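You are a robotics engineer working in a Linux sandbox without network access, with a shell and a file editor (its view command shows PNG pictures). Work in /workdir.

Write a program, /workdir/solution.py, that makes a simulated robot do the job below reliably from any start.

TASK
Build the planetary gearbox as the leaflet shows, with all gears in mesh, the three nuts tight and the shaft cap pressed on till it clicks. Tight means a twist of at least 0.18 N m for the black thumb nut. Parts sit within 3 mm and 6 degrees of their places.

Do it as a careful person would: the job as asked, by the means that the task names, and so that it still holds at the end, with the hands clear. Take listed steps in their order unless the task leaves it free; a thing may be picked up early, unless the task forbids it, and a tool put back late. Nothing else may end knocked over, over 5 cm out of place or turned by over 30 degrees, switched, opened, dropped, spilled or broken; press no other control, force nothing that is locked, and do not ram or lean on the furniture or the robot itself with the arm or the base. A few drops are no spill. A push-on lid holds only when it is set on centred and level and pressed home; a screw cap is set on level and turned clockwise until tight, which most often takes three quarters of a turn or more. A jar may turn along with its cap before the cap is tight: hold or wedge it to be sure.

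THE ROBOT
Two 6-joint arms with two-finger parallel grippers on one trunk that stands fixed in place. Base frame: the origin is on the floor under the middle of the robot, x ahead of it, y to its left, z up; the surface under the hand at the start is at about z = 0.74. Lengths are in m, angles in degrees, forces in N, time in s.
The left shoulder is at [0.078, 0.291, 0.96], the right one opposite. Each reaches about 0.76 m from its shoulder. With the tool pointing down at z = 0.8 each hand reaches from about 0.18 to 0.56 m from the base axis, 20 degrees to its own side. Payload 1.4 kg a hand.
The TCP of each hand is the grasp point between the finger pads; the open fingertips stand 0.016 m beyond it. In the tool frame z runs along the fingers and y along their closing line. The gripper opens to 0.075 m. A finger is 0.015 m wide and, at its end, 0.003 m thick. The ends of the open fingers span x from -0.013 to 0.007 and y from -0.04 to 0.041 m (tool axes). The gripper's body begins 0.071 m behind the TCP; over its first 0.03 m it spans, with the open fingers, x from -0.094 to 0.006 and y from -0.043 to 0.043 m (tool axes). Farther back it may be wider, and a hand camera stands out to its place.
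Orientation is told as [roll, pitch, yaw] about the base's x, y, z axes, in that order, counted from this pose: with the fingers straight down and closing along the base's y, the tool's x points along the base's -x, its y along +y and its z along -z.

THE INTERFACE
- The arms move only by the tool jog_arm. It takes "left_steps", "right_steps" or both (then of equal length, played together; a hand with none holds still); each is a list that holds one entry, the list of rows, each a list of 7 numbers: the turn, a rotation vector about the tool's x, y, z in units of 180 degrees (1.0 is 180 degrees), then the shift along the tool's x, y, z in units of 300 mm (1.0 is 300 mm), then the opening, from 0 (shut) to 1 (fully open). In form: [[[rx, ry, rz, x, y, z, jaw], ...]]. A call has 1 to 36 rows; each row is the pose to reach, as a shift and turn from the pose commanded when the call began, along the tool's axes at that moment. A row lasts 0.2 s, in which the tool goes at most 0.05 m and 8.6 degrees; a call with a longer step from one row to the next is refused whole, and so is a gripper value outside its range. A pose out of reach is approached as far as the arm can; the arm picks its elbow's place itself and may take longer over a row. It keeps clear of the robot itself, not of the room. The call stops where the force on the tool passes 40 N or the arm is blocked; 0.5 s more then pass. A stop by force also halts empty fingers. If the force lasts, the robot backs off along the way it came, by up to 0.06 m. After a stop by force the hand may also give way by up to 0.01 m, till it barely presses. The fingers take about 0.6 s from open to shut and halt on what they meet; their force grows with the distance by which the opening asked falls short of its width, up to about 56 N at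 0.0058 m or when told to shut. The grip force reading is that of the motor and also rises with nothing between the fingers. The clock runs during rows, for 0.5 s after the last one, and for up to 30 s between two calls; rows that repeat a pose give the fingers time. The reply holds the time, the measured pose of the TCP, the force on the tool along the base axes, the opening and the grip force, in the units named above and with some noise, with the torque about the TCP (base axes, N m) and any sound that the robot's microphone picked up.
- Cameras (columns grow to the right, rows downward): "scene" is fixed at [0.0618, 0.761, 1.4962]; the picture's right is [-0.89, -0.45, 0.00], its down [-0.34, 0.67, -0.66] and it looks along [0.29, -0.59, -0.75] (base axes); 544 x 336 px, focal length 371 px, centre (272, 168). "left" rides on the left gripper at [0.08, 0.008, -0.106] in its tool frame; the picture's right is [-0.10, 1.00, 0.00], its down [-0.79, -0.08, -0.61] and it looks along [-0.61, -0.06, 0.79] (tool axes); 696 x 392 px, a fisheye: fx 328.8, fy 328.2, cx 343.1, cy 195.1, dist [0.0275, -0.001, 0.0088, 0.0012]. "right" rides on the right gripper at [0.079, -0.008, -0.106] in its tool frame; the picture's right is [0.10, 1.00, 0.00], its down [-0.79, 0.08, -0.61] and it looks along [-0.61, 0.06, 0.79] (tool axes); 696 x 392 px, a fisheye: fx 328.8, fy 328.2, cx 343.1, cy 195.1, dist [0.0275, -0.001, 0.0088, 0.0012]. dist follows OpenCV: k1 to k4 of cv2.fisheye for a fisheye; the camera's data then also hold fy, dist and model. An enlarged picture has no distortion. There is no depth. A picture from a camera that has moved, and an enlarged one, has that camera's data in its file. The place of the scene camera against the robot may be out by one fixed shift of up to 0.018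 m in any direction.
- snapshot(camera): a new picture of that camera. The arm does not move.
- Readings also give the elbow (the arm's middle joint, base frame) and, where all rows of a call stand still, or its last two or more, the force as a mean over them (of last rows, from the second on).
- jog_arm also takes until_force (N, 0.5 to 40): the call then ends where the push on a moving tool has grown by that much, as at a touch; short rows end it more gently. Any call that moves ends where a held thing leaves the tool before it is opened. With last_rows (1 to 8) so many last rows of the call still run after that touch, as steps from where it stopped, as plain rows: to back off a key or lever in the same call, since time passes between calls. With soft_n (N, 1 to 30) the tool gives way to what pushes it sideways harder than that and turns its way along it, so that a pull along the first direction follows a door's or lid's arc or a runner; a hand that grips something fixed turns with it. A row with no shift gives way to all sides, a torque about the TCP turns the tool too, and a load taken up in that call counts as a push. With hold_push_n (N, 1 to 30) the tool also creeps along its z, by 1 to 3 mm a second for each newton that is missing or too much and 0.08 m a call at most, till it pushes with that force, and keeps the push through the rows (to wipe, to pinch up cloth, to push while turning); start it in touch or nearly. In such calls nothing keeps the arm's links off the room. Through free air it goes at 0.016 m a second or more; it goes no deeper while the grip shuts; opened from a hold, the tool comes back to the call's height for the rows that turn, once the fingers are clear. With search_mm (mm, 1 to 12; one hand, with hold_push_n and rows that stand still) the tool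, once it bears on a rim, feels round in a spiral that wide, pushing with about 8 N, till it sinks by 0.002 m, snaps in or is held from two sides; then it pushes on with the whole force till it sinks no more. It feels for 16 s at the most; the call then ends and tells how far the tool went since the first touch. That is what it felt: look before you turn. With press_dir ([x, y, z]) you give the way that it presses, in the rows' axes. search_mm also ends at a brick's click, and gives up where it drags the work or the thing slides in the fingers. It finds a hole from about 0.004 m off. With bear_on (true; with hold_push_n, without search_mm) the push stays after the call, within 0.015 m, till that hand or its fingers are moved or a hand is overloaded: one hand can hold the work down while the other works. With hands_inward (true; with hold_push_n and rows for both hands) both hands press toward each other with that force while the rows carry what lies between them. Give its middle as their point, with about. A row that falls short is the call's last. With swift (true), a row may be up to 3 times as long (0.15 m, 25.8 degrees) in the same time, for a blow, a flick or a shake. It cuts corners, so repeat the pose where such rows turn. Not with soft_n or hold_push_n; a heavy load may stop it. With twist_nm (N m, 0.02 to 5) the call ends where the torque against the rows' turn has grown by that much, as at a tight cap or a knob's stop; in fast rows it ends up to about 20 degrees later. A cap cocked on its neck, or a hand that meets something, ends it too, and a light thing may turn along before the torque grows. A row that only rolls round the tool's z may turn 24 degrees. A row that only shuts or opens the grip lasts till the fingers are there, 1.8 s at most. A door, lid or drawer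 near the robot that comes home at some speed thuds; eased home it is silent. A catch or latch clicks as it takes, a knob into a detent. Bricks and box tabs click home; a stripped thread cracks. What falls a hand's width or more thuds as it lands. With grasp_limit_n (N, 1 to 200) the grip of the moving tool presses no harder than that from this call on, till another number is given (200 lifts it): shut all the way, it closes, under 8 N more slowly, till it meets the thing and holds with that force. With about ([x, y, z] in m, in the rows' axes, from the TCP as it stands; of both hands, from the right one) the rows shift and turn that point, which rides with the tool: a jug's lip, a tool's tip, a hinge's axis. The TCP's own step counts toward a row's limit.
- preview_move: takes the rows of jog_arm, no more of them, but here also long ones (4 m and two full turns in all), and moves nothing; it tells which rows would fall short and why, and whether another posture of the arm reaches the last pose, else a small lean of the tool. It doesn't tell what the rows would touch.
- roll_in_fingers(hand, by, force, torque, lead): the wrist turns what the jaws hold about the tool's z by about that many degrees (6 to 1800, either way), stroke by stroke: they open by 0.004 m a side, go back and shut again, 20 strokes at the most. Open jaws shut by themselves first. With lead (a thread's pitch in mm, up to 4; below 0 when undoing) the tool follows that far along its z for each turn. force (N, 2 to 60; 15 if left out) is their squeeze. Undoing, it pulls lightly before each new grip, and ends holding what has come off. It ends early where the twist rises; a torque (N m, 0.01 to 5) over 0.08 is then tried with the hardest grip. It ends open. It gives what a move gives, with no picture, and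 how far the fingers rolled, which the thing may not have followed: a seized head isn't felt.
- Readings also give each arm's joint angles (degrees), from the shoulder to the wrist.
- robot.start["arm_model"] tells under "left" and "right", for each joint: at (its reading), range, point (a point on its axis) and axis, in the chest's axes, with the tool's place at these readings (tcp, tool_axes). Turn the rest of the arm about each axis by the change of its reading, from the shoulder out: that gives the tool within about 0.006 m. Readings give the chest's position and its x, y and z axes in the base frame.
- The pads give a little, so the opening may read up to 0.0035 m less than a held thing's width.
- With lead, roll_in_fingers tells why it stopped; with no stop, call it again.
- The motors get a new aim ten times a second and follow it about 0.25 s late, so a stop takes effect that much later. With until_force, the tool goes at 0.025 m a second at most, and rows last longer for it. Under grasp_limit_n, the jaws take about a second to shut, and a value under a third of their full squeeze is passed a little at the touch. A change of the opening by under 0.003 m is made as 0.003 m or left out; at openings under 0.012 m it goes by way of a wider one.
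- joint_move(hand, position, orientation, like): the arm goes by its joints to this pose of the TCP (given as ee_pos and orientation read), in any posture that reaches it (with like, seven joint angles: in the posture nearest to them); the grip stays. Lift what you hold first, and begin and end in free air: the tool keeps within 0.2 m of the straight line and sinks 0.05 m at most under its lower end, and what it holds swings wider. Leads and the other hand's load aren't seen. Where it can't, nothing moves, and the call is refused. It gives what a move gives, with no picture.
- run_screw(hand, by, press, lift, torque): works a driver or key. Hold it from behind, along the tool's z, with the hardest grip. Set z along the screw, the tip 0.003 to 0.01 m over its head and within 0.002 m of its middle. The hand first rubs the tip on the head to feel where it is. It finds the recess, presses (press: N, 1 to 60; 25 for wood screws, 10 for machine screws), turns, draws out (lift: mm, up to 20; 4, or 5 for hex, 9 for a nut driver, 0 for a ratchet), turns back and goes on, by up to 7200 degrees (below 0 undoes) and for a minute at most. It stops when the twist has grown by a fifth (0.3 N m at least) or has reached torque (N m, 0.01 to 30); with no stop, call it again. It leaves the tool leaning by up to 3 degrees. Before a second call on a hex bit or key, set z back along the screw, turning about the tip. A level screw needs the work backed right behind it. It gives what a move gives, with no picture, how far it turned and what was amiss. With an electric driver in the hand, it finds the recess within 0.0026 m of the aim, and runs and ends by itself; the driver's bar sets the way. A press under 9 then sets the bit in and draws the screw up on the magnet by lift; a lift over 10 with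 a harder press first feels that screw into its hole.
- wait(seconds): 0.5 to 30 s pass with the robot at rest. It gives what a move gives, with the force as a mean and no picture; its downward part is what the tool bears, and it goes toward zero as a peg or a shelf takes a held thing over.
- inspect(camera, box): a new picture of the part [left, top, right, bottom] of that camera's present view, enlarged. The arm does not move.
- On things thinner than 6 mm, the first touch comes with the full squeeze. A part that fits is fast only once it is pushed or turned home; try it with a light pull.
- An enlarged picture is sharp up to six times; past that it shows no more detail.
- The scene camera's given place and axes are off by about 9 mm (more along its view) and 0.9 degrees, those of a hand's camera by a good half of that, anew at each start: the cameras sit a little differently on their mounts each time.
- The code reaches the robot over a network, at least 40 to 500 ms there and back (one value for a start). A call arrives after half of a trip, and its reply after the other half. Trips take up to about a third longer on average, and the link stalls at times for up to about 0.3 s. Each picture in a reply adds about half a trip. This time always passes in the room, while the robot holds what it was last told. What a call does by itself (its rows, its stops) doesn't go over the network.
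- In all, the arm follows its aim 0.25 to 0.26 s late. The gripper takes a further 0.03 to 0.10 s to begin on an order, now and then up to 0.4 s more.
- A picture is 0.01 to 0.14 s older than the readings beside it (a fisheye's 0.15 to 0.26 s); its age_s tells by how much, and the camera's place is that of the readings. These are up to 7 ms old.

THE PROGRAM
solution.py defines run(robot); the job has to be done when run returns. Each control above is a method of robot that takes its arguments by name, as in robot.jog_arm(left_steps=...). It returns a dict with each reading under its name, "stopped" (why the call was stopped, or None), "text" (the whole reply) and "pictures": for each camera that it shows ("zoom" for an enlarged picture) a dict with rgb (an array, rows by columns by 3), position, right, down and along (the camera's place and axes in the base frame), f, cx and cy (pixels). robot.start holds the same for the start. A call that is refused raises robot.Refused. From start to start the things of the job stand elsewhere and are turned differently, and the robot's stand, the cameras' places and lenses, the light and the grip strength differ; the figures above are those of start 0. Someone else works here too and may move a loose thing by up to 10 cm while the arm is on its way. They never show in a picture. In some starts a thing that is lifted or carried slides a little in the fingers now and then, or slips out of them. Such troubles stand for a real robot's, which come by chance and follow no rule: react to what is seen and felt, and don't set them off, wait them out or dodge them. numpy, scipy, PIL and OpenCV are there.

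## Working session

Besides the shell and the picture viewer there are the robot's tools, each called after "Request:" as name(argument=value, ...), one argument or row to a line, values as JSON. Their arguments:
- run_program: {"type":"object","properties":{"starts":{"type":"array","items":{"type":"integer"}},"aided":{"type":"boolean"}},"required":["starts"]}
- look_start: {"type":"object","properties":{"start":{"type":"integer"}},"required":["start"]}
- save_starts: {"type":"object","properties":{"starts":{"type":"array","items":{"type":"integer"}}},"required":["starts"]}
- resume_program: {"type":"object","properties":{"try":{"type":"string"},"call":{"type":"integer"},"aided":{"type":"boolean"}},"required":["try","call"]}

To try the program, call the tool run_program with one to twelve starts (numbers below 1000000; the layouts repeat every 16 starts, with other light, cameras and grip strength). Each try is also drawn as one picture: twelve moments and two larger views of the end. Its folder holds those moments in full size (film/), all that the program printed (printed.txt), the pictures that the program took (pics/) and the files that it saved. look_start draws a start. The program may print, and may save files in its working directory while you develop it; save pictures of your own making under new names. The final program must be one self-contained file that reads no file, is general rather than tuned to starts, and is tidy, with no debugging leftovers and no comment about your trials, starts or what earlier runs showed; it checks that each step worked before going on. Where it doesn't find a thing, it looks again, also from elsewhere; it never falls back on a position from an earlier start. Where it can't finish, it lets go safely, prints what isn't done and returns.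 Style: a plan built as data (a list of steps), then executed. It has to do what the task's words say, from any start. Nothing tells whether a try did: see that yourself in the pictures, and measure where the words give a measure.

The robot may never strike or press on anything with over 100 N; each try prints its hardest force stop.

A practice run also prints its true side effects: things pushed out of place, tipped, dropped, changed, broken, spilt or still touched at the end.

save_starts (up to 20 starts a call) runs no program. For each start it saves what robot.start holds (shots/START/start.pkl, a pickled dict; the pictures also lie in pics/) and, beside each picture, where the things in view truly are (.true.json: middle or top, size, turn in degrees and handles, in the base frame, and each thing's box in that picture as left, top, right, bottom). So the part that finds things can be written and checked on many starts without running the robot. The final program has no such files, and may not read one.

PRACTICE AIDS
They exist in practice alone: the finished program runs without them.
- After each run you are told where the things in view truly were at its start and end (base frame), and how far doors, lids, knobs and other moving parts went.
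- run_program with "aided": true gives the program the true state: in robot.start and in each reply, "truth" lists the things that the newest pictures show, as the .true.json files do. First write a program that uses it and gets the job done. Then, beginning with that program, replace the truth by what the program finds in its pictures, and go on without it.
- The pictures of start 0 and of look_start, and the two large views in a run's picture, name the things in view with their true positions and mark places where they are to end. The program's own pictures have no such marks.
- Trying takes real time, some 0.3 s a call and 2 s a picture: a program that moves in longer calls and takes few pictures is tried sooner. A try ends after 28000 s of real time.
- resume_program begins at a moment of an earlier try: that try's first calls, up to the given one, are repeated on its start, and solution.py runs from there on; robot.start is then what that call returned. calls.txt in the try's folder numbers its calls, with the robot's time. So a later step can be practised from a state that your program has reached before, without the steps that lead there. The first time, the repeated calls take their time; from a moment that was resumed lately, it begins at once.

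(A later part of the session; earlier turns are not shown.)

```bash
cd /workdir && sed -n 420,900p solution.py
```

```text
def match(offsets, strengths, width):
    """For each edge the offset that it is drawn to, and how sure that is."""
    likely = strengths * np.exp(-0.5 * (offsets / width) ** 2)
    best = likely.argmax(1)[:, None]
    top = np.take_along_axis(likely, best, 1)[:, 0]
    return np.take_along_axis(offsets, best, 1)[:, 0], top * top / (likely.sum(1) + 0.1)


def refine(view, shape, at, prior, spread, others=(), reach=1.5):
    """Pulls a shape's edges onto the picture's from within reach (mm), weighed against a prior pose."""
    firm = np.linalg.inv(spread)
    scale = view.scale_at(at[:3, 3])
    for width in np.geomspace(max(reach * scale, 2.0), max(0.12 * scale, 0.9), 5):
        outline = Outline(view, shape, at, others)
        count = len(outline.points)
        if count < 20:
            return Fit(prior, spread, 0.0, count)
        for _ in range(3):
            offsets, strengths = outline.peaks(int(2.5 * width + 2))
            offset, sure = match(offsets, strengths, width)
            own_axes = np.kron(np.eye(2), at[:3, :3].T @ prior[:3, :3])
            slopes = outline.slopes(at) @ own_axes
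            weight = sure * outline.weight / (0.1 * scale + 0.3) ** 2 * min(0.25, 60 / count)
            information = slopes.T @ (slopes * weight[:, None]) + firm
            step = np.linalg.solve(information, slopes.T @ (weight * offset) - firm @ difference(at, prior))
            at = nudged(at, own_axes @ step)
            outline.place(at)
    near = (strengths * (np.abs(offsets) < max(1.5, 0.25 * scale))).max(1)
    return Fit(at, np.linalg.inv(information), (near * outline.weight).sum() / outline.weight.sum(), count)


def search(view, shape, at, reach, yaws=(0,), others=(), keep=3, depth=0.0):
    """The likeliest poses among shifts across (reach) and along (depth) the line of sight and turns about the axis."""
    scale = view.scale_at(at[:3, 3])
    shrink = max(1, int(round(scale * np.clip(shape.radius / 30, 0.45, 1.3))))
    span = int(np.ceil(reach * scale / shrink))
    padded = [np.pad(a, span + 1) for a in view.directions(shrink)]
    ray = at[:3, 3] - view.camera[:3, 3]
    step = 1.5 * shrink / scale / shape.radius
    count = int(depth / norm(ray) / step + 0.5)
    found = []
    for yaw in yaws:
        outline = Outline(view, shape, at @ upright((0, 0, 0), yaw), others)
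        for farther in step * np.arange(-count, count + 1) if len(outline.points) >= 20 else ():
            trial = shifted(at @ upright((0, 0, 0), yaw), farther * ray)
            outline.place(trial)
            total = outline.agreement(padded, shrink, span)
            tops = np.argwhere(total == cv2.dilate(total, np.ones((7, 7))))
            for y, x in sorted(tops, key=lambda t: -total[tuple(t)])[:keep]:
                across = np.array([x - span, y - span]) * shrink / scale
                found.append((total[y, x], yaw, across, shifted(trial, view.camera[:3, :2] @ across * (1 + farther))))
    chosen = []
    for _, yaw, across, trial in sorted(found, key=lambda f: -f[0]):
        if len(chosen) < keep and not any(norm(across - a) < 3 and abs(wrap(yaw - y, shape.period or 360)) < 9
                                          for y, a, _ in chosen):
            chosen.append((yaw, across, trial))
    return [trial for _, _, trial in chosen]


def best_fit(view, shape, expected, spread, others=(), most=30.0):
    """The best fit within the spread of an expected pose, searching where that is wide."""
    across, ray = expected[:3, :3].T @ view.camera[:3, :2], apply(inverse(expected), view.camera[:3, 3])
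    depth = 2 * np.sqrt(ray @ spread[:3, :3] @ ray) / norm(ray)
    reach = min(3 * np.sqrt(np.linalg.eigvalsh(across.T @ spread[:3, :3] @ across).max()), most)
    turn, step = min(3 * np.sqrt(spread[5, 5]), shape.period / 2), min(7.5, 150 / shape.radius)
    yaws = step * np.arange(-int(turn / step), int(turn / step) + 1)
    starts = [expected] if reach < 10 and turn < 20 else []
    if reach > 2.5 or len(yaws) > 1:
        starts += search(view, shape, expected, reach, yaws, others, 2, depth)
    firm = np.linalg.inv(spread)

    def merit(fit):
        step = difference(fit.at, expected)
        return fit.score - 0.006 * step @ firm @ step

    fits = [refine(view, shape, at, expected, spread, others, 1.2 + shape.radius * reach / 1200) for at in starts]
    return max(fits, key=merit, default=Fit(expected, spread, 0.0, 0))


# ------------------------------------------------------------------ the hand (tool frame, mm)

JAW = 75.0


class Block:
    """A convex solid."""

    def __init__(self, corners):
        self.corners = np.array(list(corners), float)
        self.planes = np.unique(ConvexHull(self.corners).equations.round(4), axis=0)

    def crossing(self, p, direction, margin):
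        """The t at which the lines p + t * direction enter and leave this solid, grown by a margin."""
        rate = direction @ self.planes[:, :3].T
        rate = np.where(np.abs(rate) < 1e-9, 1e-9, rate)
        t = (margin - self.planes[:, 3] - p @ self.planes[:, :3].T) / rate
        return np.where(rate < 0, t, -np.inf).max(1), np.where(rate > 0, t, np.inf).min(1)

    def hides(self, p, eye):
        enter, leave = self.crossing(p, eye - p, 0.8)
        return (leave > np.maximum(enter, 0)) & (enter < 1)


def box(xs, ys, zs):
    return Block(itertools.product(xs, ys, zs))


FINGER_LEVELS = [(16, 5, -5, 2.2), (0, 7, -21, 4.7), (-30, 8, -53, 15.5), (-47, 8, -90, 23), (-56, 8, -94, 27)]
FINGER = [Block((x, y, z) for z, front, back, thickness in pair for x in (front, back) for y in (0, thickness))
          for pair in zip(FINGER_LEVELS, FINGER_LEVELS[1:])]
PALM = box((-96, 8), (-64, 64), (-105, -55))
CAMERA = Block((x, y, z) for x, z in ((66, -100), (90, -94), (110, -118), (86, -140), (66, -140)) for y in (-26, 26))
CAMERA_AND_WRIST = [CAMERA, box((-80, 66), (-34, 34), (-200, -105))]


def hand_blocks(tool, gap):
    """The blocks of the fingers and the palm, each with its pose."""
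    sides = [tool @ pose((0, sign * gap / 2, 0), np.diag([1, sign, 1])) for sign in (1, -1)]
    return [(block, side) for side in sides for block in FINGER] + [(PALM, tool)]


def headroom(tool, gap, points, margin):
    """By how much the hand has to stay above a pose if it is to come straight down clear of the points."""
    points = points[norm(points[:, :2] - tool[:2, 3]) < 190]
    need = 0.0
    for block, at in hand_blocks(tool, gap) + [(block, tool) for block in CAMERA_AND_WRIST]:
        corners = apply(at, block.corners)
        near = ((points > corners.min(0) - 2 * margin).all(1) & (points[:, :2] < corners.max(0)[:2] + 2 * margin).all(1))
        if near.any():
            enter, leave = block.crossing(apply(inverse(at), points[near]), -at[2, :3], margin)
            need = max(need, leave[leave > enter].max(initial=0))
    return need


def lowest_point(tool, gap):
    blocks = hand_blocks(tool, gap) + [(block, shifted(tool, -12 * UP)) for block in CAMERA_AND_WRIST]
    return min(apply(at, block.corners)[:, 2].min() for block, at in blocks)


class Fingertips:
    """The outline of the open fingers' ends as the hand's own camera sees it; it is fitted like a shape."""
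    radius = 40.0
    LINES = [((7, 6.7, -10), (7, 4.5, 0), (0, 1, 0)), ((7, 4.5, 0), (7, 1.9, 13), (0, 1, 0)),  # from, to, direction away
             ((4.5, 2.0, 16), (4.5, 0, 15.7), (-1, 0, 1)), ((3.5, 0, 15.7), (-5, 0, 15.7), (0, -1, 0)),
             ((-5.5, 0, 15.4), (-19.5, 0, 0.5), (0, -1, 0))]

    def __init__(self, gap):
        rows = []
        for sign, (a, b, away) in itertools.product((1, -1), np.array(self.LINES)):
            a, b, away = np.array([a + (0, gap / 2, 0), b + (0, gap / 2, 0), away]) * (1, sign, 1)
            rows += [[*(a + t * (b - a)), *((b - a) / norm(b - a)), *away, 1, -1] for t in np.linspace(0.1, 0.9, 16)]
        self.rows = np.array(rows)
        self.period = 360

    def edges(self, eye):
        return self.rows


def attitude(yaw, tilt, bank=0.0):
    """The tool's axes with the fingers down, turned by yaw, their tips swung ahead by tilt and aside by bank."""
    return Rotation.from_euler("xyz", [bank, -tilt, yaw], degrees=True).as_matrix() @ np.diag([-1.0, 1.0, -1.0])


def angles_of(tool):
    bank, pitch, yaw = Rotation.from_matrix(tool[:3, :3] @ np.diag([-1.0, 1.0, -1.0])).as_euler("xyz", degrees=True)
    return np.array([yaw, -pitch, bank])


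# ------------------------------------------------------------------ what is believed of the arms and the parts


class Trouble(Exception):
    """A step didn't go as meant."""


class Belief:
    """One Gaussian over all the small corrections: the arms' errors and the places of the parts."""

    def __init__(self):
        self.mean, self.spread = np.zeros(0), np.zeros((0, 0))

    def add(self, sigmas):
        slot = np.arange(len(sigmas)) + len(self.mean)
        self.mean = np.r_[self.mean, np.zeros(len(sigmas))]
        self.spread = block_diag(self.spread, np.diag(np.square(sigmas)))
        return slot

    def renew(self, slot, sigmas, kept=0.0):
        """Forgets all but a share of what was known of some corrections."""
        self.mean[slot] *= kept
        self.spread[slot] *= kept
        self.spread[:, slot] *= kept
        self.loosen(slot, np.sqrt(1 - kept ** 2) * np.asarray(sigmas))

    def loosen(self, slot, sigmas):
        self.spread[slot, slot] += np.square(sigmas)

    def derive(self, slot, slopes, sigmas):
        """Makes some corrections stand for a linear function of all of them, and then some."""
        change = np.eye(len(self.mean))
        change[slot] = slopes
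        self.mean[slot], self.spread = 0, change @ self.spread @ change.T
        self.loosen(slot, sigmas)

    def slopes(self, seen, slots):
        """How the pose that the function seen returns is nudged by each correction."""
        now, slopes = seen(), np.zeros((6, len(self.mean)))
        for k in set(slots):
            self.mean[k] += 1e-3
            slopes[:, k] = difference(seen(), now) / 1e-3
            self.mean[k] -= 1e-3
        return slopes

    def absorb(self, slopes, before, step, after):
        """Takes in that a pose, expected with the spread before, lay a step away with the spread after."""
        gain = self.spread @ slopes.T @ np.linalg.inv(before)
        self.mean += gain @ step
        self.spread -= gain @ (before - after) @ gain.T
        self.spread = (self.spread + self.spread.T) / 2


class Body:
    """A part, at a pose that is told from what it rests on: the room, another part or a hand."""

    def __init__(self, belief, kind):
        self.belief, self.kind, self.shape = belief, kind, SHAPES[kind]
        self.slot = belief.add(np.zeros(6))
        self.parent, self.anchor = None, pose()
        self.lost_at, self.seat, self.wound = None, None, 0.0  # where it went astray, where it sits, degrees screwed on

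    def attach(self, parent, at, sigmas):
        self.parent, self.anchor = parent, inverse(parent.at()) @ at if parent else at
        self.belief.renew(self.slot, sigmas)

    def gripped(self, arm, centre, sigmas):
        """Passes into a hand, whose fingers push a point of the part into the middle between them."""
        slopes = self.belief.slopes(lambda: inverse(arm.at()) @ self.at(), [*arm.slots(), *self.slots()])
        held = inverse(arm.at()) @ self.at()
        closing = held[1, :3]
        slopes[:3] -= np.outer(closing, closing @ slopes[:3])
        self.parent, self.anchor = arm, shifted(held, (0, -apply(held, centre)[1], 0))
        self.belief.derive(self.slot, slopes, sigmas)

    def local(self):
        return nudged(self.anchor, self.belief.mean[self.slot])

    def at(self):
        return self.parent.at() @ self.local() if self.parent else self.local()

    def slots(self):
        return [*self.slot, *(self.parent.slots() if self.parent else ())]


# ------------------------------------------------------------------ the arms

UPPER_ARM, FOREARM, WRIST, ELBOW_OFFSET = 264.0, 252.3, 73.9, 13.75
TOOL_FROM_WRIST = np.array([44.0, 0.0, 166.4])
ARM_ERRORS = [8, 8, 5, 1, 1, 0.5, 0.3, 0.6, 0.6, 2.5, 1.5, 3, 1.5, 1.5]  # footing, joint zeros, sag of the wrist
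MOUNT_ERRORS = [4.5, 4.5, 7, 0.5, 0.5, 0.5]
JOINT_PLAY = [0.08, 0.04, 0.05, 0.08, 0.08, 0.1]
ELBOW_STEP = 8.0  # degrees a row
LEAST_BEND, WRIST_LIMIT = 14.0, 86.0
PICTURE_AGE = 0.3  # s


def unit(degrees, a, b):
    return np.cos(np.radians(degrees)) * a + np.sin(np.radians(degrees)) * b


def arccos(value):
    return np.degrees(np.arccos(np.clip(value, -1, 1)))


def arctan(y, x):
    return np.degrees(np.arctan2(y, x))


def camera_of(picture):
    axes = Rotation.from_matrix(np.c_[picture["right"], picture["down"], picture["along"]])
    return pose(1000 * np.asarray(picture["position"]), axes.as_matrix())


class Arm:
    """An arm that is told true poses; it commands the readings that its learnt errors call for."""

    def __init__(self, robot, side, belief):
        self.robot, self.side, self.belief = robot, side, belief
        self.sign = 1 if side == "left" else -1
        self.shoulder = 1000 * np.array(robot.start["chest position"]) + (60, 300 * self.sign, 0)
        self.errors, self.mount_error, self.play = (belief.add(s) for s in (ARM_ERRORS, MOUNT_ERRORS, JOINT_PLAY))
        self.heard, self.mishaps = [], []
        self.read(robot.wait(seconds=0.5))
        self.lens = robot.snapshot(camera=side)["pictures"][side]
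        self.mount = inverse(self.reading) @ camera_of(self.lens)
        self.command, self.opening = self.reading, JAW
        self.load, self.grip, self.adrift = None, None, False

    def read(self, reply):
        bank, pitch, yaw = reply[self.side + "_orientation"]
        self.reading = pose(1000 * np.array(reply[self.side + "_ee_pos"]), attitude(yaw, -pitch, bank))
        self.gap = 1000 * reply[self.side + "_finger_gap"]
        self.force = np.array(reply[self.side + "_contact_force"])
        self.torque = np.array(reply[self.side + "_wrist_torque"])
        self.heard += [line for line in reply["text"].splitlines() if line.startswith("heard")]

    def posture(self, tool):
        """The bend of elbow and wrist and the roll for a reading of the tool, and each joint's point and axis."""
        x, _, z = tool[:3, :3].T
        wrist = apply(tool, -TOOL_FROM_WRIST)
        out = (wrist - self.shoulder) * (1, 1, 0)
        out /= norm(out)
        across = np.array([-out[1], out[0], 0])
        pitch = arctan(z @ out, z[2]) % 360
        shoulder, knuckle = self.shoulder + 20 * out, wrist - WRIST * unit(pitch, UP, out)
        span = knuckle - shoulder
        bend = arccos((span @ span - UPPER_ARM ** 2 - FOREARM ** 2) / (2 * UPPER_ARM * FOREARM))
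        rise = arctan(span @ out, span[2]) - arccos((UPPER_ARM ** 2 + span @ span - FOREARM ** 2) / (2 * UPPER_ARM * norm(span)))
        swing = unit(pitch + 90, UP, out)
        roll = arctan(x @ np.cross(z, swing), x @ swing)
        axes = [(self.shoulder, UP), (shoulder, across), (shoulder + UPPER_ARM * unit(rise, UP, out), across),
                (knuckle, across), (wrist, swing), (wrist, z)]
        return (bend, pitch - rise - bend - ELBOW_OFFSET, roll), axes

    def true(self, reading):
        """Where the tool really is at a reading."""
        errors = self.belief.mean[self.errors]
        _, axes = self.posture(reading)
        weight_at = apply(reading, (-44, 0, -96))
        sag = [errors[12 + k] * np.cross(weight_at - point, -0.009 * UP) @ axis for k, (point, axis) in enumerate(axes[3:5])]
        turns = errors[6:12] + self.belief.mean[self.play] + [0, 0, 0, *sag, 0]
        for (point, axis), turn in zip(axes[::-1], turns[::-1]):
            reading = turned(reading, axis * turn, point)
        return shifted(turned(reading, errors[3:6], self.shoulder), errors[:3])

    def reading_for(self, tool, rounds=3):
        reading = tool
        for _ in range(rounds):
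            reading = reading @ inverse(self.true(reading)) @ tool
        return reading

    def ease(self, tool):
        """Degrees to spare before a joint's limit at a true pose; below zero it is out of reach."""
        reading = self.reading_for(tool, 1)
        (bend, pitch, roll), _ = self.posture(reading)
        if reading[0, 3] < 170:
            return -90.0
        return min(bend - LEAST_BEND, 148 - bend, WRIST_LIMIT - abs(pitch), 115 - abs(roll))

    def relieved(self, tool):
        """A pose with the fingers swung about their tips as far as the wrist's limit calls for."""
        for _ in range(4):
            (_, pitch, _), axes = self.posture(self.reading_for(tool, 1))
            if abs(pitch) > WRIST_LIMIT + 1:
                tool = turned(tool, -0.8 * (pitch - np.sign(pitch) * WRIST_LIMIT) * axes[3][1], tool[:3, 3])
            else:
                break
        return tool

    def overhead(self, tool, level):
        """Where the hand rises to from a pose: straight up to a level or, at the end of its reach, on a slant."""
        rise, inward = max(level - tool[2, 3], 0), -np.r_[polar(1, self.bearing(tool[:3, 3])), 0]
        ends = [shifted(tool, rise * (UP + slant * inward)) for slant in np.arange(0, 0.4, 0.03)]
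        return next((end for end in ends if self.posture(self.reading_for(end, 1))[0][0] > LEAST_BEND), ends[0])

    def dislike(self, tool):
        """The cost of a pose for being like those at which something went wrong."""
        return 1.5 * sum(norm(bad[:2, 3] - tool[:2, 3]) < 40 and norm(rotvec(inverse(bad) @ tool)) < 16 for bad in self.mishaps)

    def at(self):
        return self.true(self.reading)

    def slots(self):
        return [*self.errors, *self.play]

    def camera(self):
        return self.at() @ nudged(self.mount, self.belief.mean[self.mount_error])

    def bearing(self, point):
        return arctan(*(point - self.shoulder)[1::-1])

    def aim(self):
        """The true pose that was last asked for."""
        return self.true(self.command)

    def take_bearings(self, share=0.5):
        """In free air: makes up for a share of the arm's lag, or for all of it if a stop has left the command unknown."""
        lag = difference(self.reading, self.command)
        self.command, self.adrift = nudged(self.command, lag if self.adrift or norm(lag) > 14 else share * lag), False

    def holds(self, width):
        return width - 3.5 < self.gap < width + 1

    def follow(self, path, rest=1, **options):
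        """Goes through true poses and openings of the fingers, one a row, and returns the last reply."""
        start, reading, aims = self.reading, self.command, []
        for entry in [*path, *path[-1:] * rest]:
            if np.isscalar(entry):
                self.opening = float(np.clip(entry, 0, JAW))
            else:
                reading = self.reading_for(entry)
            aims.append((reading, self.opening))
        while aims:
            steps = [(difference(reading, self.command), opening) for reading, opening in aims[:36]]
            count = next((k for k, (step, _) in enumerate(steps) if norm(step[3:]) > 168), len(steps))
            rows = [[*step[3:] / 180, *step[:3] / 300, opening / JAW] for step, opening in steps[:count]]
            reply = self.robot.jog_arm(**{self.side + "_steps": [rows]}, **options)
            self.read(reply)
            cut_short = bool(reply["stopped"]) or "out of reach" in reply["text"]
            self.command, aims = (self.reading, []) if cut_short else (aims[count - 1][0], aims[count:])
            self.adrift |= cut_short
        self.belief.renew(self.play, JOINT_PLAY, 0.85 * np.exp(-norm(difference(self.reading, start)) / 100))
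        if self.load and self.opening == 0 and self.gap < self.grip.width - 4:
            raise Trouble(f"the {self.load.kind} has slipped from the fingers")
        if cut_short and not reply["stopped"] and norm(difference(self.reading, reading)) > 8:
            raise Trouble("a pose is out of the arm's reach")
        return reply

    def line(self, start, end, stride, swing):
        """Poses from start to end, at most a stride (mm) and a swing (degrees) apart."""
        a, b = angles_of(start), angles_of(end)
        for angles, tool in ((a, start), (b, end)):
            angles[0] = self.bearing(tool[:3, 3]) + wrap(angles[0] - self.bearing(tool[:3, 3]))

        def between(share):
            tool = pose(start[:3, 3] + share * (end[:3, 3] - start[:3, 3]), attitude(*(a + share * (b - a))))
            return self.relieved(tool) if 0 < share < 1 else tool

        shares = np.linspace(0, 1, 5 + int(norm(difference(end, start)) / 25))
        marks = [between(share) for share in shares]
        steps = np.array([difference(after, before) for before, after in zip(marks, marks[1:])])
        bends = np.diff([self.posture(mark)[0][0] for mark in marks])
        rows = np.max([norm(steps[:, :3]) / stride, norm(steps[:, 3:]) / swing, np.abs(bends) / ELBOW_STEP], axis=0) + 1e-6
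        ends = np.linspace(0, rows.sum(), int(rows.sum()) + 2)[1:]
        return [between(share) for share in np.interp(ends, np.r_[0, rows.cumsum()], shares)]

    def move(self, *stations, stride=30.0, swing=7.0, dwell=1, **options):
        """Goes in straight lines through some poses, dwelling at each for some rows."""
        path, here = [], self.aim()
        for station in stations:
            if norm(difference(station, here)) > 0.5 or (station is stations[-1] and not path):
                path += [*path[-1:] * dwell, *self.line(here, station, stride, swing)]
                here = station
        return self.follow(path, **options)

    def set_opening(self, opening):
        self.follow([opening], rest=0)

    def pixels(self, points):
        """Where points show in the fisheye's picture."""
        seen = apply(inverse(self.camera()), points)
        aside = norm(seen[..., :2]) + 1e-9
        angle = np.arctan2(aside, seen[..., 2])
        angle = angle * np.polyval([*self.lens["dist"][::-1], 1], angle ** 2)
        return (angle / aside)[..., None] * seen[..., :2] * (self.lens["f"], self.lens["fy"]) + (self.lens["cx"], self.lens["cy"])

    def picture(self, control, name, **options):
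        """A picture that was exposed with the arm at rest."""
        for _ in range(3):
            time.sleep(PICTURE_AGE)
            picture = control(camera=self.side, **options)["pictures"][name]
            before, self.reading = self.reading, camera_of(picture) @ inverse(self.mount)
            if norm(difference(self.reading, before)) < 1.5:
                break
        return picture

    def overview(self):
        return self.picture(self.robot.snapshot, self.side)["rgb"]

    def look(self, point, radius):
        """An enlarged picture of the ball round a point, or of the nearest that the camera sees."""
        size = np.array(self.lens["rgb"].shape[1::-1])
        half = np.clip(self.lens["f"] * np.arctan2(radius, norm(point - self.camera()[:3, 3])), 58, size[1] / 2)
        middle = np.clip(self.pixels(point), half, size - half)
        zoom = self.picture(self.robot.inspect, "zoom", box=[int(v) for v in (*(middle - half), *(middle + half))])
        return View(zoom["rgb"], zoom["f"], zoom["cx"], zoom["cy"], self.camera())


# ------------------------------------------------------------------ spotting things in wide pictures

TABLE = 740.0
HUES = {"red": (-25, 12), "orange": (9, 31), "yellow": (33, 66), "blue": (180, 225)}
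```

```bash
cd /workdir && sed -n 900,1380p solution.py
```

```text
HUES = {"red": (-25, 12), "orange": (9, 31), "yellow": (33, 66), "blue": (180, 225)}
CELL = 1.5
GROUND = np.stack(np.meshgrid(np.arange(170, 860, CELL), np.arange(-620, 760, CELL), [TABLE + 10], indexing="ij"), -1)[:, :, 0]


def disc(radius):
    return cv2.getStructuringElement(cv2.MORPH_ELLIPSE, (2 * int(radius) + 1,) * 2)


def outlines(mask):
    return cv2.findContours(mask, cv2.RETR_EXTERNAL, cv2.CHAIN_APPROX_SIMPLE)[0]


def backdrop(channel):
    """A channel of an overview without the small things in it."""
    small = cv2.resize(channel, None, fx=CELL / 4, fy=CELL / 4, interpolation=cv2.INTER_AREA)
    return cv2.resize(cv2.medianBlur(small.astype(np.uint8), 15), channel.shape[::-1])


def colour_masks(rgb, valid):
    """Which pixels of an overview have each of the kit's colours. Black is told twice: darker than all, or than the shade."""
    rgb = np.asarray(rgb, np.float32)
    hue, saturation, value = cv2.split(cv2.cvtColor(rgb, cv2.COLOR_RGB2HSV))
    palest, level = rgb.min(2), np.percentile(value[valid], 80)
    black = (value < 0.38 * level) & (saturation < 0.6)
    return [*((name, (wrap(hue - (low + high) / 2) ** 2 < (high - low) ** 2 / 4) & (value > 0.2 * level)
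               & (saturation > (0.45 if name == "blue" else 0.68))) for name, (low, high) in HUES.items()),
            ("white", (palest > 1.2 * backdrop(palest) + 3) & (saturation < 0.42) & (value > 0.6 * level)),
            ("black", black), ("black", black & (value < 0.6 * backdrop(value)))]


def has_its_colour(view, shape, at):
    """Whether a view shows the colour of a shape just inside its edges."""
    outline = Outline(view, shape, at)
    columns, rows = np.clip(view.project(apply(at, outline.points - outline.away)), 0, np.array(view.rgb.shape[1::-1]) - 1).astype(int).T
    hue, saturation, value = cv2.cvtColor(np.median(view.rgb[rows, columns], axis=0)[None, None], cv2.COLOR_RGB2HSV).ravel()
    value /= np.percentile(view.rgb.max(2), 80)
    if shape.colour in HUES:
        low, high = HUES[shape.colour]
        return saturation > 0.35 and abs(wrap(hue - (low + high) / 2)) < (high - low) / 2 + 8
    return value < 0.6 if shape.colour == "black" else value > 0.6 and saturation < 0.47


class Overview:
    """A fisheye picture laid out on the table, as if seen from straight above."""

    def __init__(self, arm):
        wide = arm.overview()
        pixels = arm.pixels(GROUND).astype(np.float32)
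        self.camera = arm.camera()
        self.rgb = cv2.remap(wide, pixels, None, cv2.INTER_LINEAR, borderMode=cv2.BORDER_REPLICATE)
        coarse, eye = GROUND[::4, ::4], self.camera[:3, 3]
        hidden = np.any([block.hides(apply(inverse(at), coarse.reshape(-1, 3)), apply(inverse(at), eye))
                         for block, at in hand_blocks(arm.at(), arm.gap)], 0).reshape(coarse.shape[:2])
        hidden = cv2.resize(cv2.dilate(hidden.astype(np.uint8), disc(2)), GROUND.shape[1::-1]) > 0
        self.valid = (~hidden & (norm(GROUND - eye) < 620) & (pixels > 2).all(2) & (pixels < np.array(wide.shape[1::-1]) - 3).all(2)
                      & (norm(pixels - (arm.lens["cx"], arm.lens["cy"])) < 0.5 * wide.shape[1]))

    def plan(self):
        """The same as a view from very far above."""
        height, (row, column) = 1e4, np.array(GROUND.shape[:2]) // 2
        return View(self.rgb, height / CELL, column, row, pose(GROUND[row, column] + height * UP, [[0, 1, 0], [1, 0, 0], [0, 0, -1]]))

    def hull(self, body):
        """The outline of the cells in which a body shows."""
        eye = self.camera[:3, 3]
        rays = apply(body.at(), body.shape.skin) - eye
        cells = (eye + rays * (GROUND[0, 0, 2] - eye[2]) / rays[:, 2:] - GROUND[0, 0]) / CELL
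        return cv2.convexHull(np.ascontiguousarray(cells[:, 1::-1], np.int32))

    def spots(self, known=()):
        """Patches in the kit's colours on plain ground, less known bodies: colour, width (mm), place in the camera's frame."""
        masks = colour_masks(self.rgb, self.valid)
        coloured = cv2.dilate(np.any([mask for colour, mask in masks if colour in HUES], 0).astype(np.uint8), disc(1)) > 0
        found = []
        for colour, mask in masks:
            mask = (mask & self.valid).astype(np.uint8)
            for hull in [self.hull(body) for body in known if body.shape.colour == colour]:
                cv2.polylines(cv2.fillConvexPoly(mask, hull, 0), [hull], True, 0, 7)
            mask = cv2.morphologyEx(mask, cv2.MORPH_CLOSE, disc(4 if colour == "black" else 2))
            cv2.drawContours(mask, outlines(mask), -1, 1, cv2.FILLED)
            for outline in outlines(cv2.morphologyEx(mask, cv2.MORPH_OPEN, disc(5 if colour == "black" else 1))):
                (column, row), radius = cv2.minEnclosingCircle(outline)
                fill = cv2.contourArea(cv2.convexHull(outline)) / (np.pi * radius ** 2)
                if not 9 < 2 * radius * CELL < 220 or fill < (0.3 if colour in HUES or radius * CELL > 18 else 0.45):
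                    continue
                rim = np.clip(polar(radius + 4, np.arange(0, 360, 6)) + (row, column), 0, np.array(mask.shape) - 1)
                rim = tuple(rim.astype(int).T)
                if self.valid[rim].mean() > 0.5 and (radius * CELL > 55 or coloured[rim][self.valid[rim]].mean() < 0.3):
                    found.append((colour, 2 * radius * CELL, apply(inverse(self.camera), GROUND[int(row), int(column)])))
        return found


# ------------------------------------------------------------------ finding the parts and keeping track of them

TRAY_FIT, GOOD_FIT, SURE_FIT, CLEAR_FIT = 0.4, 0.5, 0.67, 0.75
SAFE = TABLE + 150
SIZE_ERROR = 0.12
UNKNOWN_PLACE = [8, 8, 2.5, 0.2, 0.2, 60]  # sigmas of shift and turn
LEVEL, ASLANT = [20, 20, 2.5, 0.2, 0.2, 5], [4, 4, 3, 5, 5, 3]
PUSHED = [8, 8, 0.5, 0.1, 0.1, 10]
HOME_SPOTS = {"left": (400, 400), "right": (400, -200)}
SEARCH_SPOTS = [(440, 110), (540, -180), (520, 420), (370, -280), (360, 480), (260, 420), (260, 140), (260, -100), (260, -330),
                (380, -50), (640, -220), (580, 200), (360, 270), (480, -420), (600, -30), (460, 600)]
CALIBRATION_VIEWS = [(-70, 0, -10), (-30, 15, 15), (30, -15, 15), (70, 0, -10)]  # turn, bank, least tilt


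class Scene:
    """The two arms, the parts that have been found, and those that are still missing."""

    def __init__(self, robot, kinds):
        self.belief = Belief()
        self.left, self.right = self.arms = [Arm(robot, side, self.belief) for side in ("left", "right")]
        self.bodies, self.missing = [], [Body(self.belief, kind) for kind in kinds]
        self.base = next(body for body in self.missing if body.kind == "base")
        self.sizes = {kind: self.belief.add([SIZE_ERROR])[0] for kind in SHAPES}
        self.trays, self.snags, self.working = [], [], self.left

    def things(self, but=None):
        """All that may be in a hand's way."""
        return [thing for thing in (*self.bodies, *self.trays, *self.snags) if thing is not but]

    def use(self, arm):
        """Gets the other arm out of the way."""
        if arm is not self.working:
            self.park(self.right if arm is self.left else self.left)
            self.working = arm
        return arm

    def park(self, arm):
        self.travel(arm, pose((270, 440 * arm.sign, TABLE + 225), attitude(30 * arm.sign, 0)))

    def travel(self, arm, end, **options):
        """Goes up to a safe level, across, and down to a pose."""
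        if arm.move(arm.overhead(arm.at(), SAFE), arm.overhead(end, SAFE), end, stride=30 if arm.load else 42, **options)["stopped"]:
            raise Trouble("the arm was stopped on its way")
        arm.take_bearings()

    def vantage(self, arm, point, distance, turn=0.0, bank=0.0, least_tilt=-10):
        """A pose at a safe height from which the camera sees a point clear of the fingers."""
        for tilt, farther in itertools.product(range(least_tilt, 50, 5), (0, 40, 80)):
            axes = attitude(arm.bearing(point) + turn, tilt, bank)
            tool = pose(point - axes @ ((distance + farther) * np.array([-0.33, 0, 0.944]) + arm.mount[:3, 3]), axes)
            if tool[2, 3] >= SAFE and arm.ease(tool) > 3:
                return tool
        return None

    def in_the_way(self, arm, body):
        """All that may hide a body from an arm's camera."""
        here = body.at()[:2, 3]
        others = [(other.shape, other.at()) for other in (*self.bodies, *self.trays) if other is not body]
        return [(shape, at) for shape, at in others if norm(at[:2, 3] - here) < shape.radius + body.shape.radius + 60] \
            + hand_blocks(arm.at(), arm.gap)

    def apparent(self, arm, body):
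        """A body's pose as a camera sees it: one that looks a little too small seems farther off."""
        at = body.at()
        ray = apply(at, UP * body.shape.height / 2) - arm.camera()[:3, 3]
        return shifted(at, ray * self.belief.mean[self.sizes[body.kind]] / body.shape.radius)

    def sight(self, arm, view, body):
        """Fits a body in a view. Returns the fit and a function that takes it into the belief."""
        view.camera, expected = arm.camera(), self.apparent(arm, body)
        slopes = self.belief.slopes(lambda: inverse(arm.camera()) @ self.apparent(arm, body),
                                    [*arm.slots(), *arm.mount_error, *body.slots(), self.sizes[body.kind]])
        ray = apply(inverse(expected), view.camera[:3, 3])
        before = slopes @ self.belief.spread @ slopes.T + spread_of(0.12, 0.05 + 4 / body.shape.radius)
        before[:3, :3] += np.outer(ray, ray) * (0.07 / body.shape.radius) ** 2
        fit = best_fit(view, body.shape, expected, before, self.in_the_way(arm, body))
        return fit, lambda: self.belief.absorb(slopes, before, difference(fit.at, expected), fit.spread)

    def observe(self, arm, view, body):
        """Whether a body is seen about where it is believed to be; if so, the belief is sharpened."""
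        fit, take = self.sight(arm, view, body)
        if fit.score >= GOOD_FIT:
            take()
        return fit.score >= GOOD_FIT

    def track(self, arm, view, body, drift, swings=()):
        """Like observe, for a body that may have moved by about drift since it was last seen, or by one of some swings."""
        fit, take = self.sight(arm, view, body)
        if fit.score < SURE_FIT:
            start = kept = body.anchor, self.belief.spread.copy()
            self.belief.loosen(body.slot, drift)
            for swing, doubt in [(pose(), 0.0), *((swing, 0.08) for swing in swings)]:
                if fit.score < SURE_FIT:
                    body.anchor = swing @ start[0]
                    moved, take_moved = self.sight(arm, view, body)
                    if moved.score > max(fit.score + 0.05, GOOD_FIT) + doubt:
                        fit, take, kept = moved, take_moved, (body.anchor, self.belief.spread)
            body.anchor, self.belief.spread = kept
        if fit.score >= GOOD_FIT:
            take()
        return fit.score >= GOOD_FIT

    def forget(self, body):
        self.bodies.remove(body)
        self.missing.append(body)

    def lose(self, body):
        body.lost_at = tuple(body.at()[:2, 3])
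        self.forget(body)

    def astray(self, kinds=SHAPES):
        return [body for body in self.missing if body.lost_at and body.kind in kinds]

    def view_of(self, arm, body, extra=15):
        return arm.look(apply(body.at(), UP * body.shape.height / 3), max(body.shape.radius, body.shape.height / 2) + extra)

    def visit(self, arm, body, drift, distance=260, turn=0.0):
        """Goes to look at a body. Returns whether it was seen."""
        tool = self.vantage(arm, apply(body.at(), UP * body.shape.height / 3), distance, turn)
        if tool is not None:
            self.travel(self.use(arm), tool, rest=2)
        return tool is not None and self.track(arm, self.view_of(arm, body, 30), body, drift)

    def locate(self, body, drift):
        """Looks for a body about where it should be, from several sides; if that fails, it counts as missing."""
        arms = sorted(self.arms, key=lambda arm: norm(arm.shoulder - body.at()[:3, 3]) - 150 * (arm is self.working))
        if not any(self.visit(arm, body, drift, 240, turn) for arm in arms for turn in (0, 60, -60)):
            self.lose(body)
        return body in self.bodies

    def find_fingers(self, arm, spot):
        """Learns how the camera sits from the open fingertips, which stay put in pictures of changing ground."""
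        slopes = self.belief.slopes(lambda: inverse(arm.camera()) @ arm.at(), arm.mount_error)
        before = slopes @ self.belief.spread @ slopes.T + spread_of((0.5, 0.3, 0.5), 0.8)
        tips, pictures = Fingertips(arm.gap), []
        for turns in ((40, -40, 0), (70, -70), (20, -20)):
            for tool in [self.vantage(arm, np.r_[spot, TABLE], 350, turn) for turn in turns]:
                if tool is not None:
                    self.travel(arm, tool, rest=2)
                    view = arm.look(apply(arm.at(), (0, 0, 8)), 52)
                    pictures.append(view.rgb)
            view = View(np.median(pictures, axis=0), view.f, *view.centre, arm.camera())
            fit = max((refine(view, tips, at, arm.at(), before, reach=2.5)
                       for at in search(view, tips, arm.at(), 20, keep=6, depth=18)), key=lambda fit: fit.score)
            if fit.score >= SURE_FIT:
                break
        if fit.score < GOOD_FIT:
            raise Trouble("the fingertips aren't seen")
        self.belief.absorb(slopes, before, difference(fit.at, arm.at()), fit.spread)

    def find_tray(self, arm, spot):
        """Looks for the rim of a tray round a spot."""
        self.travel(arm, self.vantage(arm, np.r_[spot, TABLE], 400), rest=2)
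        tray = Body(self.belief, "tray")
        guesses = [upright((*at[:2, 3], TABLE), yaw_of(at))
                   for at in search(Overview(arm).plan(), tray.shape, upright((*spot, TABLE)), 160, np.arange(-90, 90, 1.5))]
        tray.anchor = guesses[0]
        view, spread = self.view_of(arm, tray, 0), spread_of((4, 4, 0.5), (0.05, 0.05, 0.7))
        fit = max((refine(view, tray.shape, at, at, spread, self.in_the_way(arm, tray), 3) for at in guesses), key=lambda fit: fit.score)
        if fit.score > TRAY_FIT:
            tray.anchor = fit.at
            self.trays.append(tray)

    def calibrate(self, arm, point):
        """Learns an arm's errors by looking at the largest part near a point from all sides."""
        near = [body for body in self.bodies if norm(body.at()[:2, 3] - point) < 230]
        for body in sorted(near, key=lambda body: norm(body.at()[:2, 3] - point) - 5 * body.shape.radius)[:1]:
            for turn, bank, tilt in CALIBRATION_VIEWS:
                tool = self.vantage(arm, body.at()[:3, 3], 290, turn, bank, tilt)
                if tool is not None:
                    self.travel(arm, tool, rest=2)
                    view = self.view_of(arm, body, 60)
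                    for other in [body, *sorted(set(near) - {body}, key=lambda other: -other.shape.radius)]:
                        if view.inside(view.project(other.at()[:3, 3]), 50):
                            self.observe(arm, view, other)

    def discover(self, arm, spot, kinds=SHAPES, turn=0.0):
        """Looks down on a spot of the table and takes in the missing parts round it; in doubt, a second look decides."""
        spot = np.r_[spot, TABLE]
        tool = self.vantage(arm, spot, 350, turn - 0.7 * arm.bearing(spot), least_tilt=10 if spot[0] > 300 else -5)
        if tool is None:
            return
        self.travel(self.use(arm), tool, rest=2)
        spots, doubtful = Overview(arm).spots(self.bodies if self.astray(kinds) else ()), []
        for colour, width, seen in sorted(spots, key=lambda found: -found[1]):
            point = apply(arm.camera(), seen)
            wanted = {body.kind: body for body in self.missing if body.kind in kinds and body.shape.colour == colour
                      and body.shape.radius < width < 2.2 * body.shape.radius + body.shape.height + 8}
            if wanted and norm(point - spot) < 240 and ("base" in wanted or not self.accounts_for(arm, colour, point)):
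                body, score = self.identify(arm, point, wanted.values())
                if body:
                    self.missing.remove(body)
                    self.bodies.append(body)
                    doubtful += [body] if score < CLEAR_FIT else []
        for body in doubtful:
            if not any(self.visit(arm, body, 0, turn=turn) for turn in (50, -50)):
                self.forget(body)

    def accounts_for(self, arm, colour, point):
        """Whether a known body explains a patch of colour that an arm's camera sees in the direction of a point."""
        ray = arm.camera()[:3, 3] - point
        for body in self.bodies:
            heights = body.at()[2, 3] + np.linspace(0, body.shape.height, 5) - point[2]
            miss = norm((point + np.outer(heights, ray / ray[2]) - body.at()[:3, 3])[:, :2]).min()
            if miss < (0.5 * body.shape.radius + 12 if colour == body.shape.colour else body.shape.radius):
                return True
        return False

    def lying(self, arm, view, body, point):
        """How a part best fits a patch of colour, level or, if it has gone astray, aslant: the fit, the pose and its sigmas."""
        middle = view.on_level(view.project(point), TABLE + 2 + min(body.shape.height / 2, 0.3 * body.shape.radius + 12))
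        body.attach(None, upright((*middle[:2], TABLE + 2.5), yaw_of(body.at())), UNKNOWN_PLACE)
        level, _ = self.sight(arm, view, body)
        flat = upright((*level.at[:2, 3], TABLE + 2.5), yaw_of(level.at))
        if body.lost_at and level.score < CLEAR_FIT:
            body.attach(None, shifted(flat, 0.08 * body.shape.radius * UP), ASLANT)
            aslant, _ = self.sight(arm, view, body)
            if aslant.score > level.score + 0.08:
                return aslant, aslant.at, ASLANT
        return level, flat, LEVEL

    def identify(self, arm, point, wanted):
        """Looks closer at a patch of colour. Returns the wanted part that fits it best, if any does, and how well."""
        view = arm.look(point, max(body.shape.radius + body.shape.height / 3 for body in wanted) + 25)
        trials = [(*self.lying(arm, view, body, point), body) for body in wanted]
        for fit, at, sigmas, body in sorted(trials, key=lambda trial: -trial[0].score):
            if (fit.score >= GOOD_FIT + 0.05 and fit.count > 0.55 * len(Outline(view, body.shape, fit.at).points)
                    and has_its_colour(view, body.shape, fit.at)
                    and (body is self.base or not self.accounts_for(arm, body.shape.colour, fit.at[:3, 3]))):
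                body.attach(None, at, sigmas)
                return body if self.observe(arm, view, body) else None, fit.score
        return None, 0.0

    def arm_for(self, point):
        return min(self.arms, key=lambda arm: norm(arm.shoulder[:2] - point[:2]))

    def look_for(self, kinds, turn=0.0):
        """Searches the table for the missing parts of some kinds, first where they were last."""
        lasts = [np.array(body.lost_at) for body in self.astray(kinds)]
        for spot in [*lasts, *sorted(SEARCH_SPOTS, key=lambda spot: norm(lasts[0] - spot) if lasts else 0)]:
            if any(body.kind in kinds for body in self.missing):
                self.discover(self.arm_for(spot), spot, kinds, turn)

    def loose(self, kind):
        return [body for body in self.bodies if body.kind == kind and body.seat is None]

    def find(self, kind):
        """Makes sure that a loose part of a kind is known, searching from one side after another."""
        for turn in (0, 50, -50):
            if not self.loose(kind):
                self.look_for([kind], turn)
        if not self.loose(kind):
            raise Trouble(f"a {kind} isn't to be found")

    def survey(self):
        """Learns both arms' errors and finds the whole kit."""
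        for arm in (self.right, self.left):
            self.use(arm).set_opening(JAW)
            spot = HOME_SPOTS[arm.side]
            self.find_fingers(arm, spot)
            self.discover(arm, spot, set(SHAPES) - {"base"})
            self.calibrate(arm, spot)
            self.find_tray(arm, spot)
        self.find("base")
        for arm in self.arms:
            self.visit(arm, self.base, PUSHED, 300)
        self.look_for(SHAPES)


# ------------------------------------------------------------------ choosing an arm, a grip and a way to the seat

NIP = np.array([0.5, 0.0, 12.5])
TILTS = (0, 10, 20, 28, 36, 44, 49)
ROUND = range(0, 180, 15)
GRIPS = {  # where in the part, direction of closing, width, height of the fingertips
    "base": [((0, 0), a, 8, 92) for a in ROUND],
    "spacer": [((0, 0), a, 16, 2) for a in ROUND],
    "red carrier": [(polar(21, a), a + 90, 17, 2.5) for a in THIRDS],
    "yellow carrier": [(polar(21, a), a + 90, 17, 21) for a in THIRDS],
    "ring": [(polar(51, a + b), a + b, 6, 13.5) for a in THIRDS for b in (30, 45, 60, 75, 90)],
    "planet": [((0, 0), a, 16, 11.5) for a in ROUND],
    "sun": [((0, 0), a, 18, 23) for a in ROUND],
    "bridge": [(polar(r, a), a + 90, 18, 1.8) for a in THIRDS for r in (30, 42)],
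    "nut": [((0, 0), a, 26, 5) for a in ROUND],
    "crank": [((0, 0), a, 28, 2) for a in (75, 90, 105)] + [((38, 0), a, 14, 16) for a in ROUND],
    "cap": [((0, 0), a, 19, 3.5) for a in ROUND],
}
OPEN_TO_LEAVE = 8.0
TOOTH = 30  # degrees from one tooth of a planet or sun to the next
SHOULDER_PLATE = np.array(list(itertools.product(range(114, 163, 12), range(-440, 441, 10), [860])), float)
Take = namedtuple("Take", "cost wider higher aside")  # the fingers open less, grip higher and aside as room gets scarce
TAKES = [Take(0, 15, 0, 0), Take(1.5, 9, 0, 0), Take(2.5, 9, 3, 0), Take(3, 9, 2, 3), Take(3, 9, 2, -3)]
Way = namedtuple("Way", "cost body arm grip seat yaw")


class Grip:
    """A way to hold a part: the tool's pose in the part's frame."""

    def __init__(self, xy, closing, width, tips, tilt, wider):
        axes = attitude(closing - 90, tilt)
        depth = ((NIP - FINGER[0].corners) @ axes[2]).max()
        self.hold = pose(np.r_[xy, tips + depth] - axes @ NIP, axes)
        self.width, self.tips, self.tilt, self.opening = width, tips, tilt, width + wider


def grips_of(kind, take):
    return [Grip(xy + polar(take.aside, closing + 90), closing + flip, width, tips + take.higher, tilt, take.wider)
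            for tilt in TILTS for xy, closing, width, tips in GRIPS[kind] for flip in (0, 180)]


class Seat(namedtuple("Seat", "host place yaws entry gearing rim", defaults=[None, 0])):
    """Where a part is to go: a place in a host's frame, the yaws allowed there, the top of what it slides onto,
    the carrier whose turn its teeth follow and by what ratio, and how high over the seat a rim stands close beside it."""

    def at(self, yaw, above=0.0):
        local = upright(self.place + above * UP, yaw)
        return self.host.at() @ local if self.host else local

    def depth(self):
        return self.entry - self.place[2]

    def meshed(self, yaw):
        """The nearest yaw at which the teeth fit into the gaps."""
        return yaw + wrap(self.gearing[1] * yaw_of(self.gearing[0].local()) - yaw, TOOTH) if self.gearing else yaw


class Room:
    """Rates poses of the hand among the things as they stand."""

    def __init__(self, bodies):
        self.points = np.vstack([SHOULDER_PLATE, *(apply(body.at(), body.shape.skin) for body in bodies)])
        self.known = {}

    def rate(self, arm, tool, gap, most, slant=False):
        """The strain of going down to a pose and the height at which the hand has to stop above it, at most `most`."""
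        key = (arm.side, gap, *np.round(tool[:3].ravel(), 1))
            self.known[key] = np.inf, 0.0
            if arm.ease(tool) > 2:
                above = max(headroom(tool, gap, self.points, 2.0), TABLE - lowest_point(tool, gap))
                ease = min(arm.ease(shifted(tool, UP * rise)) for rise in (above, max(SAFE - tool[2, 3], 0)))
                if ease > 2 or (slant and arm.ease(shifted(tool, 35 * UP)) > 2 and arm.ease(arm.overhead(tool, SAFE)) > 0):
                    self.known[key] = (np.clip(22 - ease, 0, 25) / 10) ** 2, above
        strain, above = self.known[key]
        return (strain + above / 7 if above <= most else np.inf), above

    def landing(self, arm, hold, width, seat):
        """The cost, yaw and height of the best way to let a held part into a seat."""
        def rated(yaw):
            tool, most = seat.at(yaw) @ hold, max(seat.depth() - 6, 1.5)
            cost, above = self.rate(arm, tool, width + OPEN_TO_LEAVE, most)
            if cost < np.inf:
                cost, above = max((cost, above), self.rate(arm, tool, width, most))
            return cost + arm.dislike(tool) + bool(seat.gearing) * max(above - 7, 0), yaw, above

        return min(rated(seat.meshed(yaw)) for yaw in seat.yaws)


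def takings(arms, things, candidates, take):
    """The ways to take one of some parts, cheapest first: cost, part, arm and grip."""
    room, found = Room(things), []
    for body, arm in itertools.product(candidates, arms):
        at = body.at()
        for grip in grips_of(body.kind, take) if norm(at[:2, 3] - arm.shoulder[:2]) < 720 else ():
            strain, _ = room.rate(arm, at @ grip.hold, grip.opening, 1.0, slant=body.parent is None)
            if strain < np.inf:
                found.append((take.cost + ((grip.tilt - 10) / 12) ** 2 + strain + arm.dislike(at @ grip.hold), body, arm, grip))
    return sorted(found, key=lambda taking: taking[0])


def ways_to(seats, arms, things, candidates):
    """For each seat, the cheapest way to bring one of some parts there; where there is none, its cost is endless."""
    room = Room([thing for thing in things if thing not in candidates])
    ways = [Way(np.inf, None, None, None, seat, None) for seat in seats]
    for take in TAKES:
        for cost, body, arm, grip in takings(arms, things, candidates, take) if any(take.cost < way.cost for way in ways) else ():
            for k, way in enumerate(ways):
                if cost < way.cost:
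                    landing, yaw, _ = room.landing(arm, grip.hold, grip.width, way.seat)
                    if cost + landing < way.cost:
                        ways[k] = Way(cost + landing, body, arm, grip, way.seat, yaw)
    return ways


# ------------------------------------------------------------------ taking parts and putting them in their seats

IN_HAND = [0.5, 0.5, 0.4, 0.7, 0.7, 1.5]
SLID = [3, 3, 3, 5, 5, 5]
```

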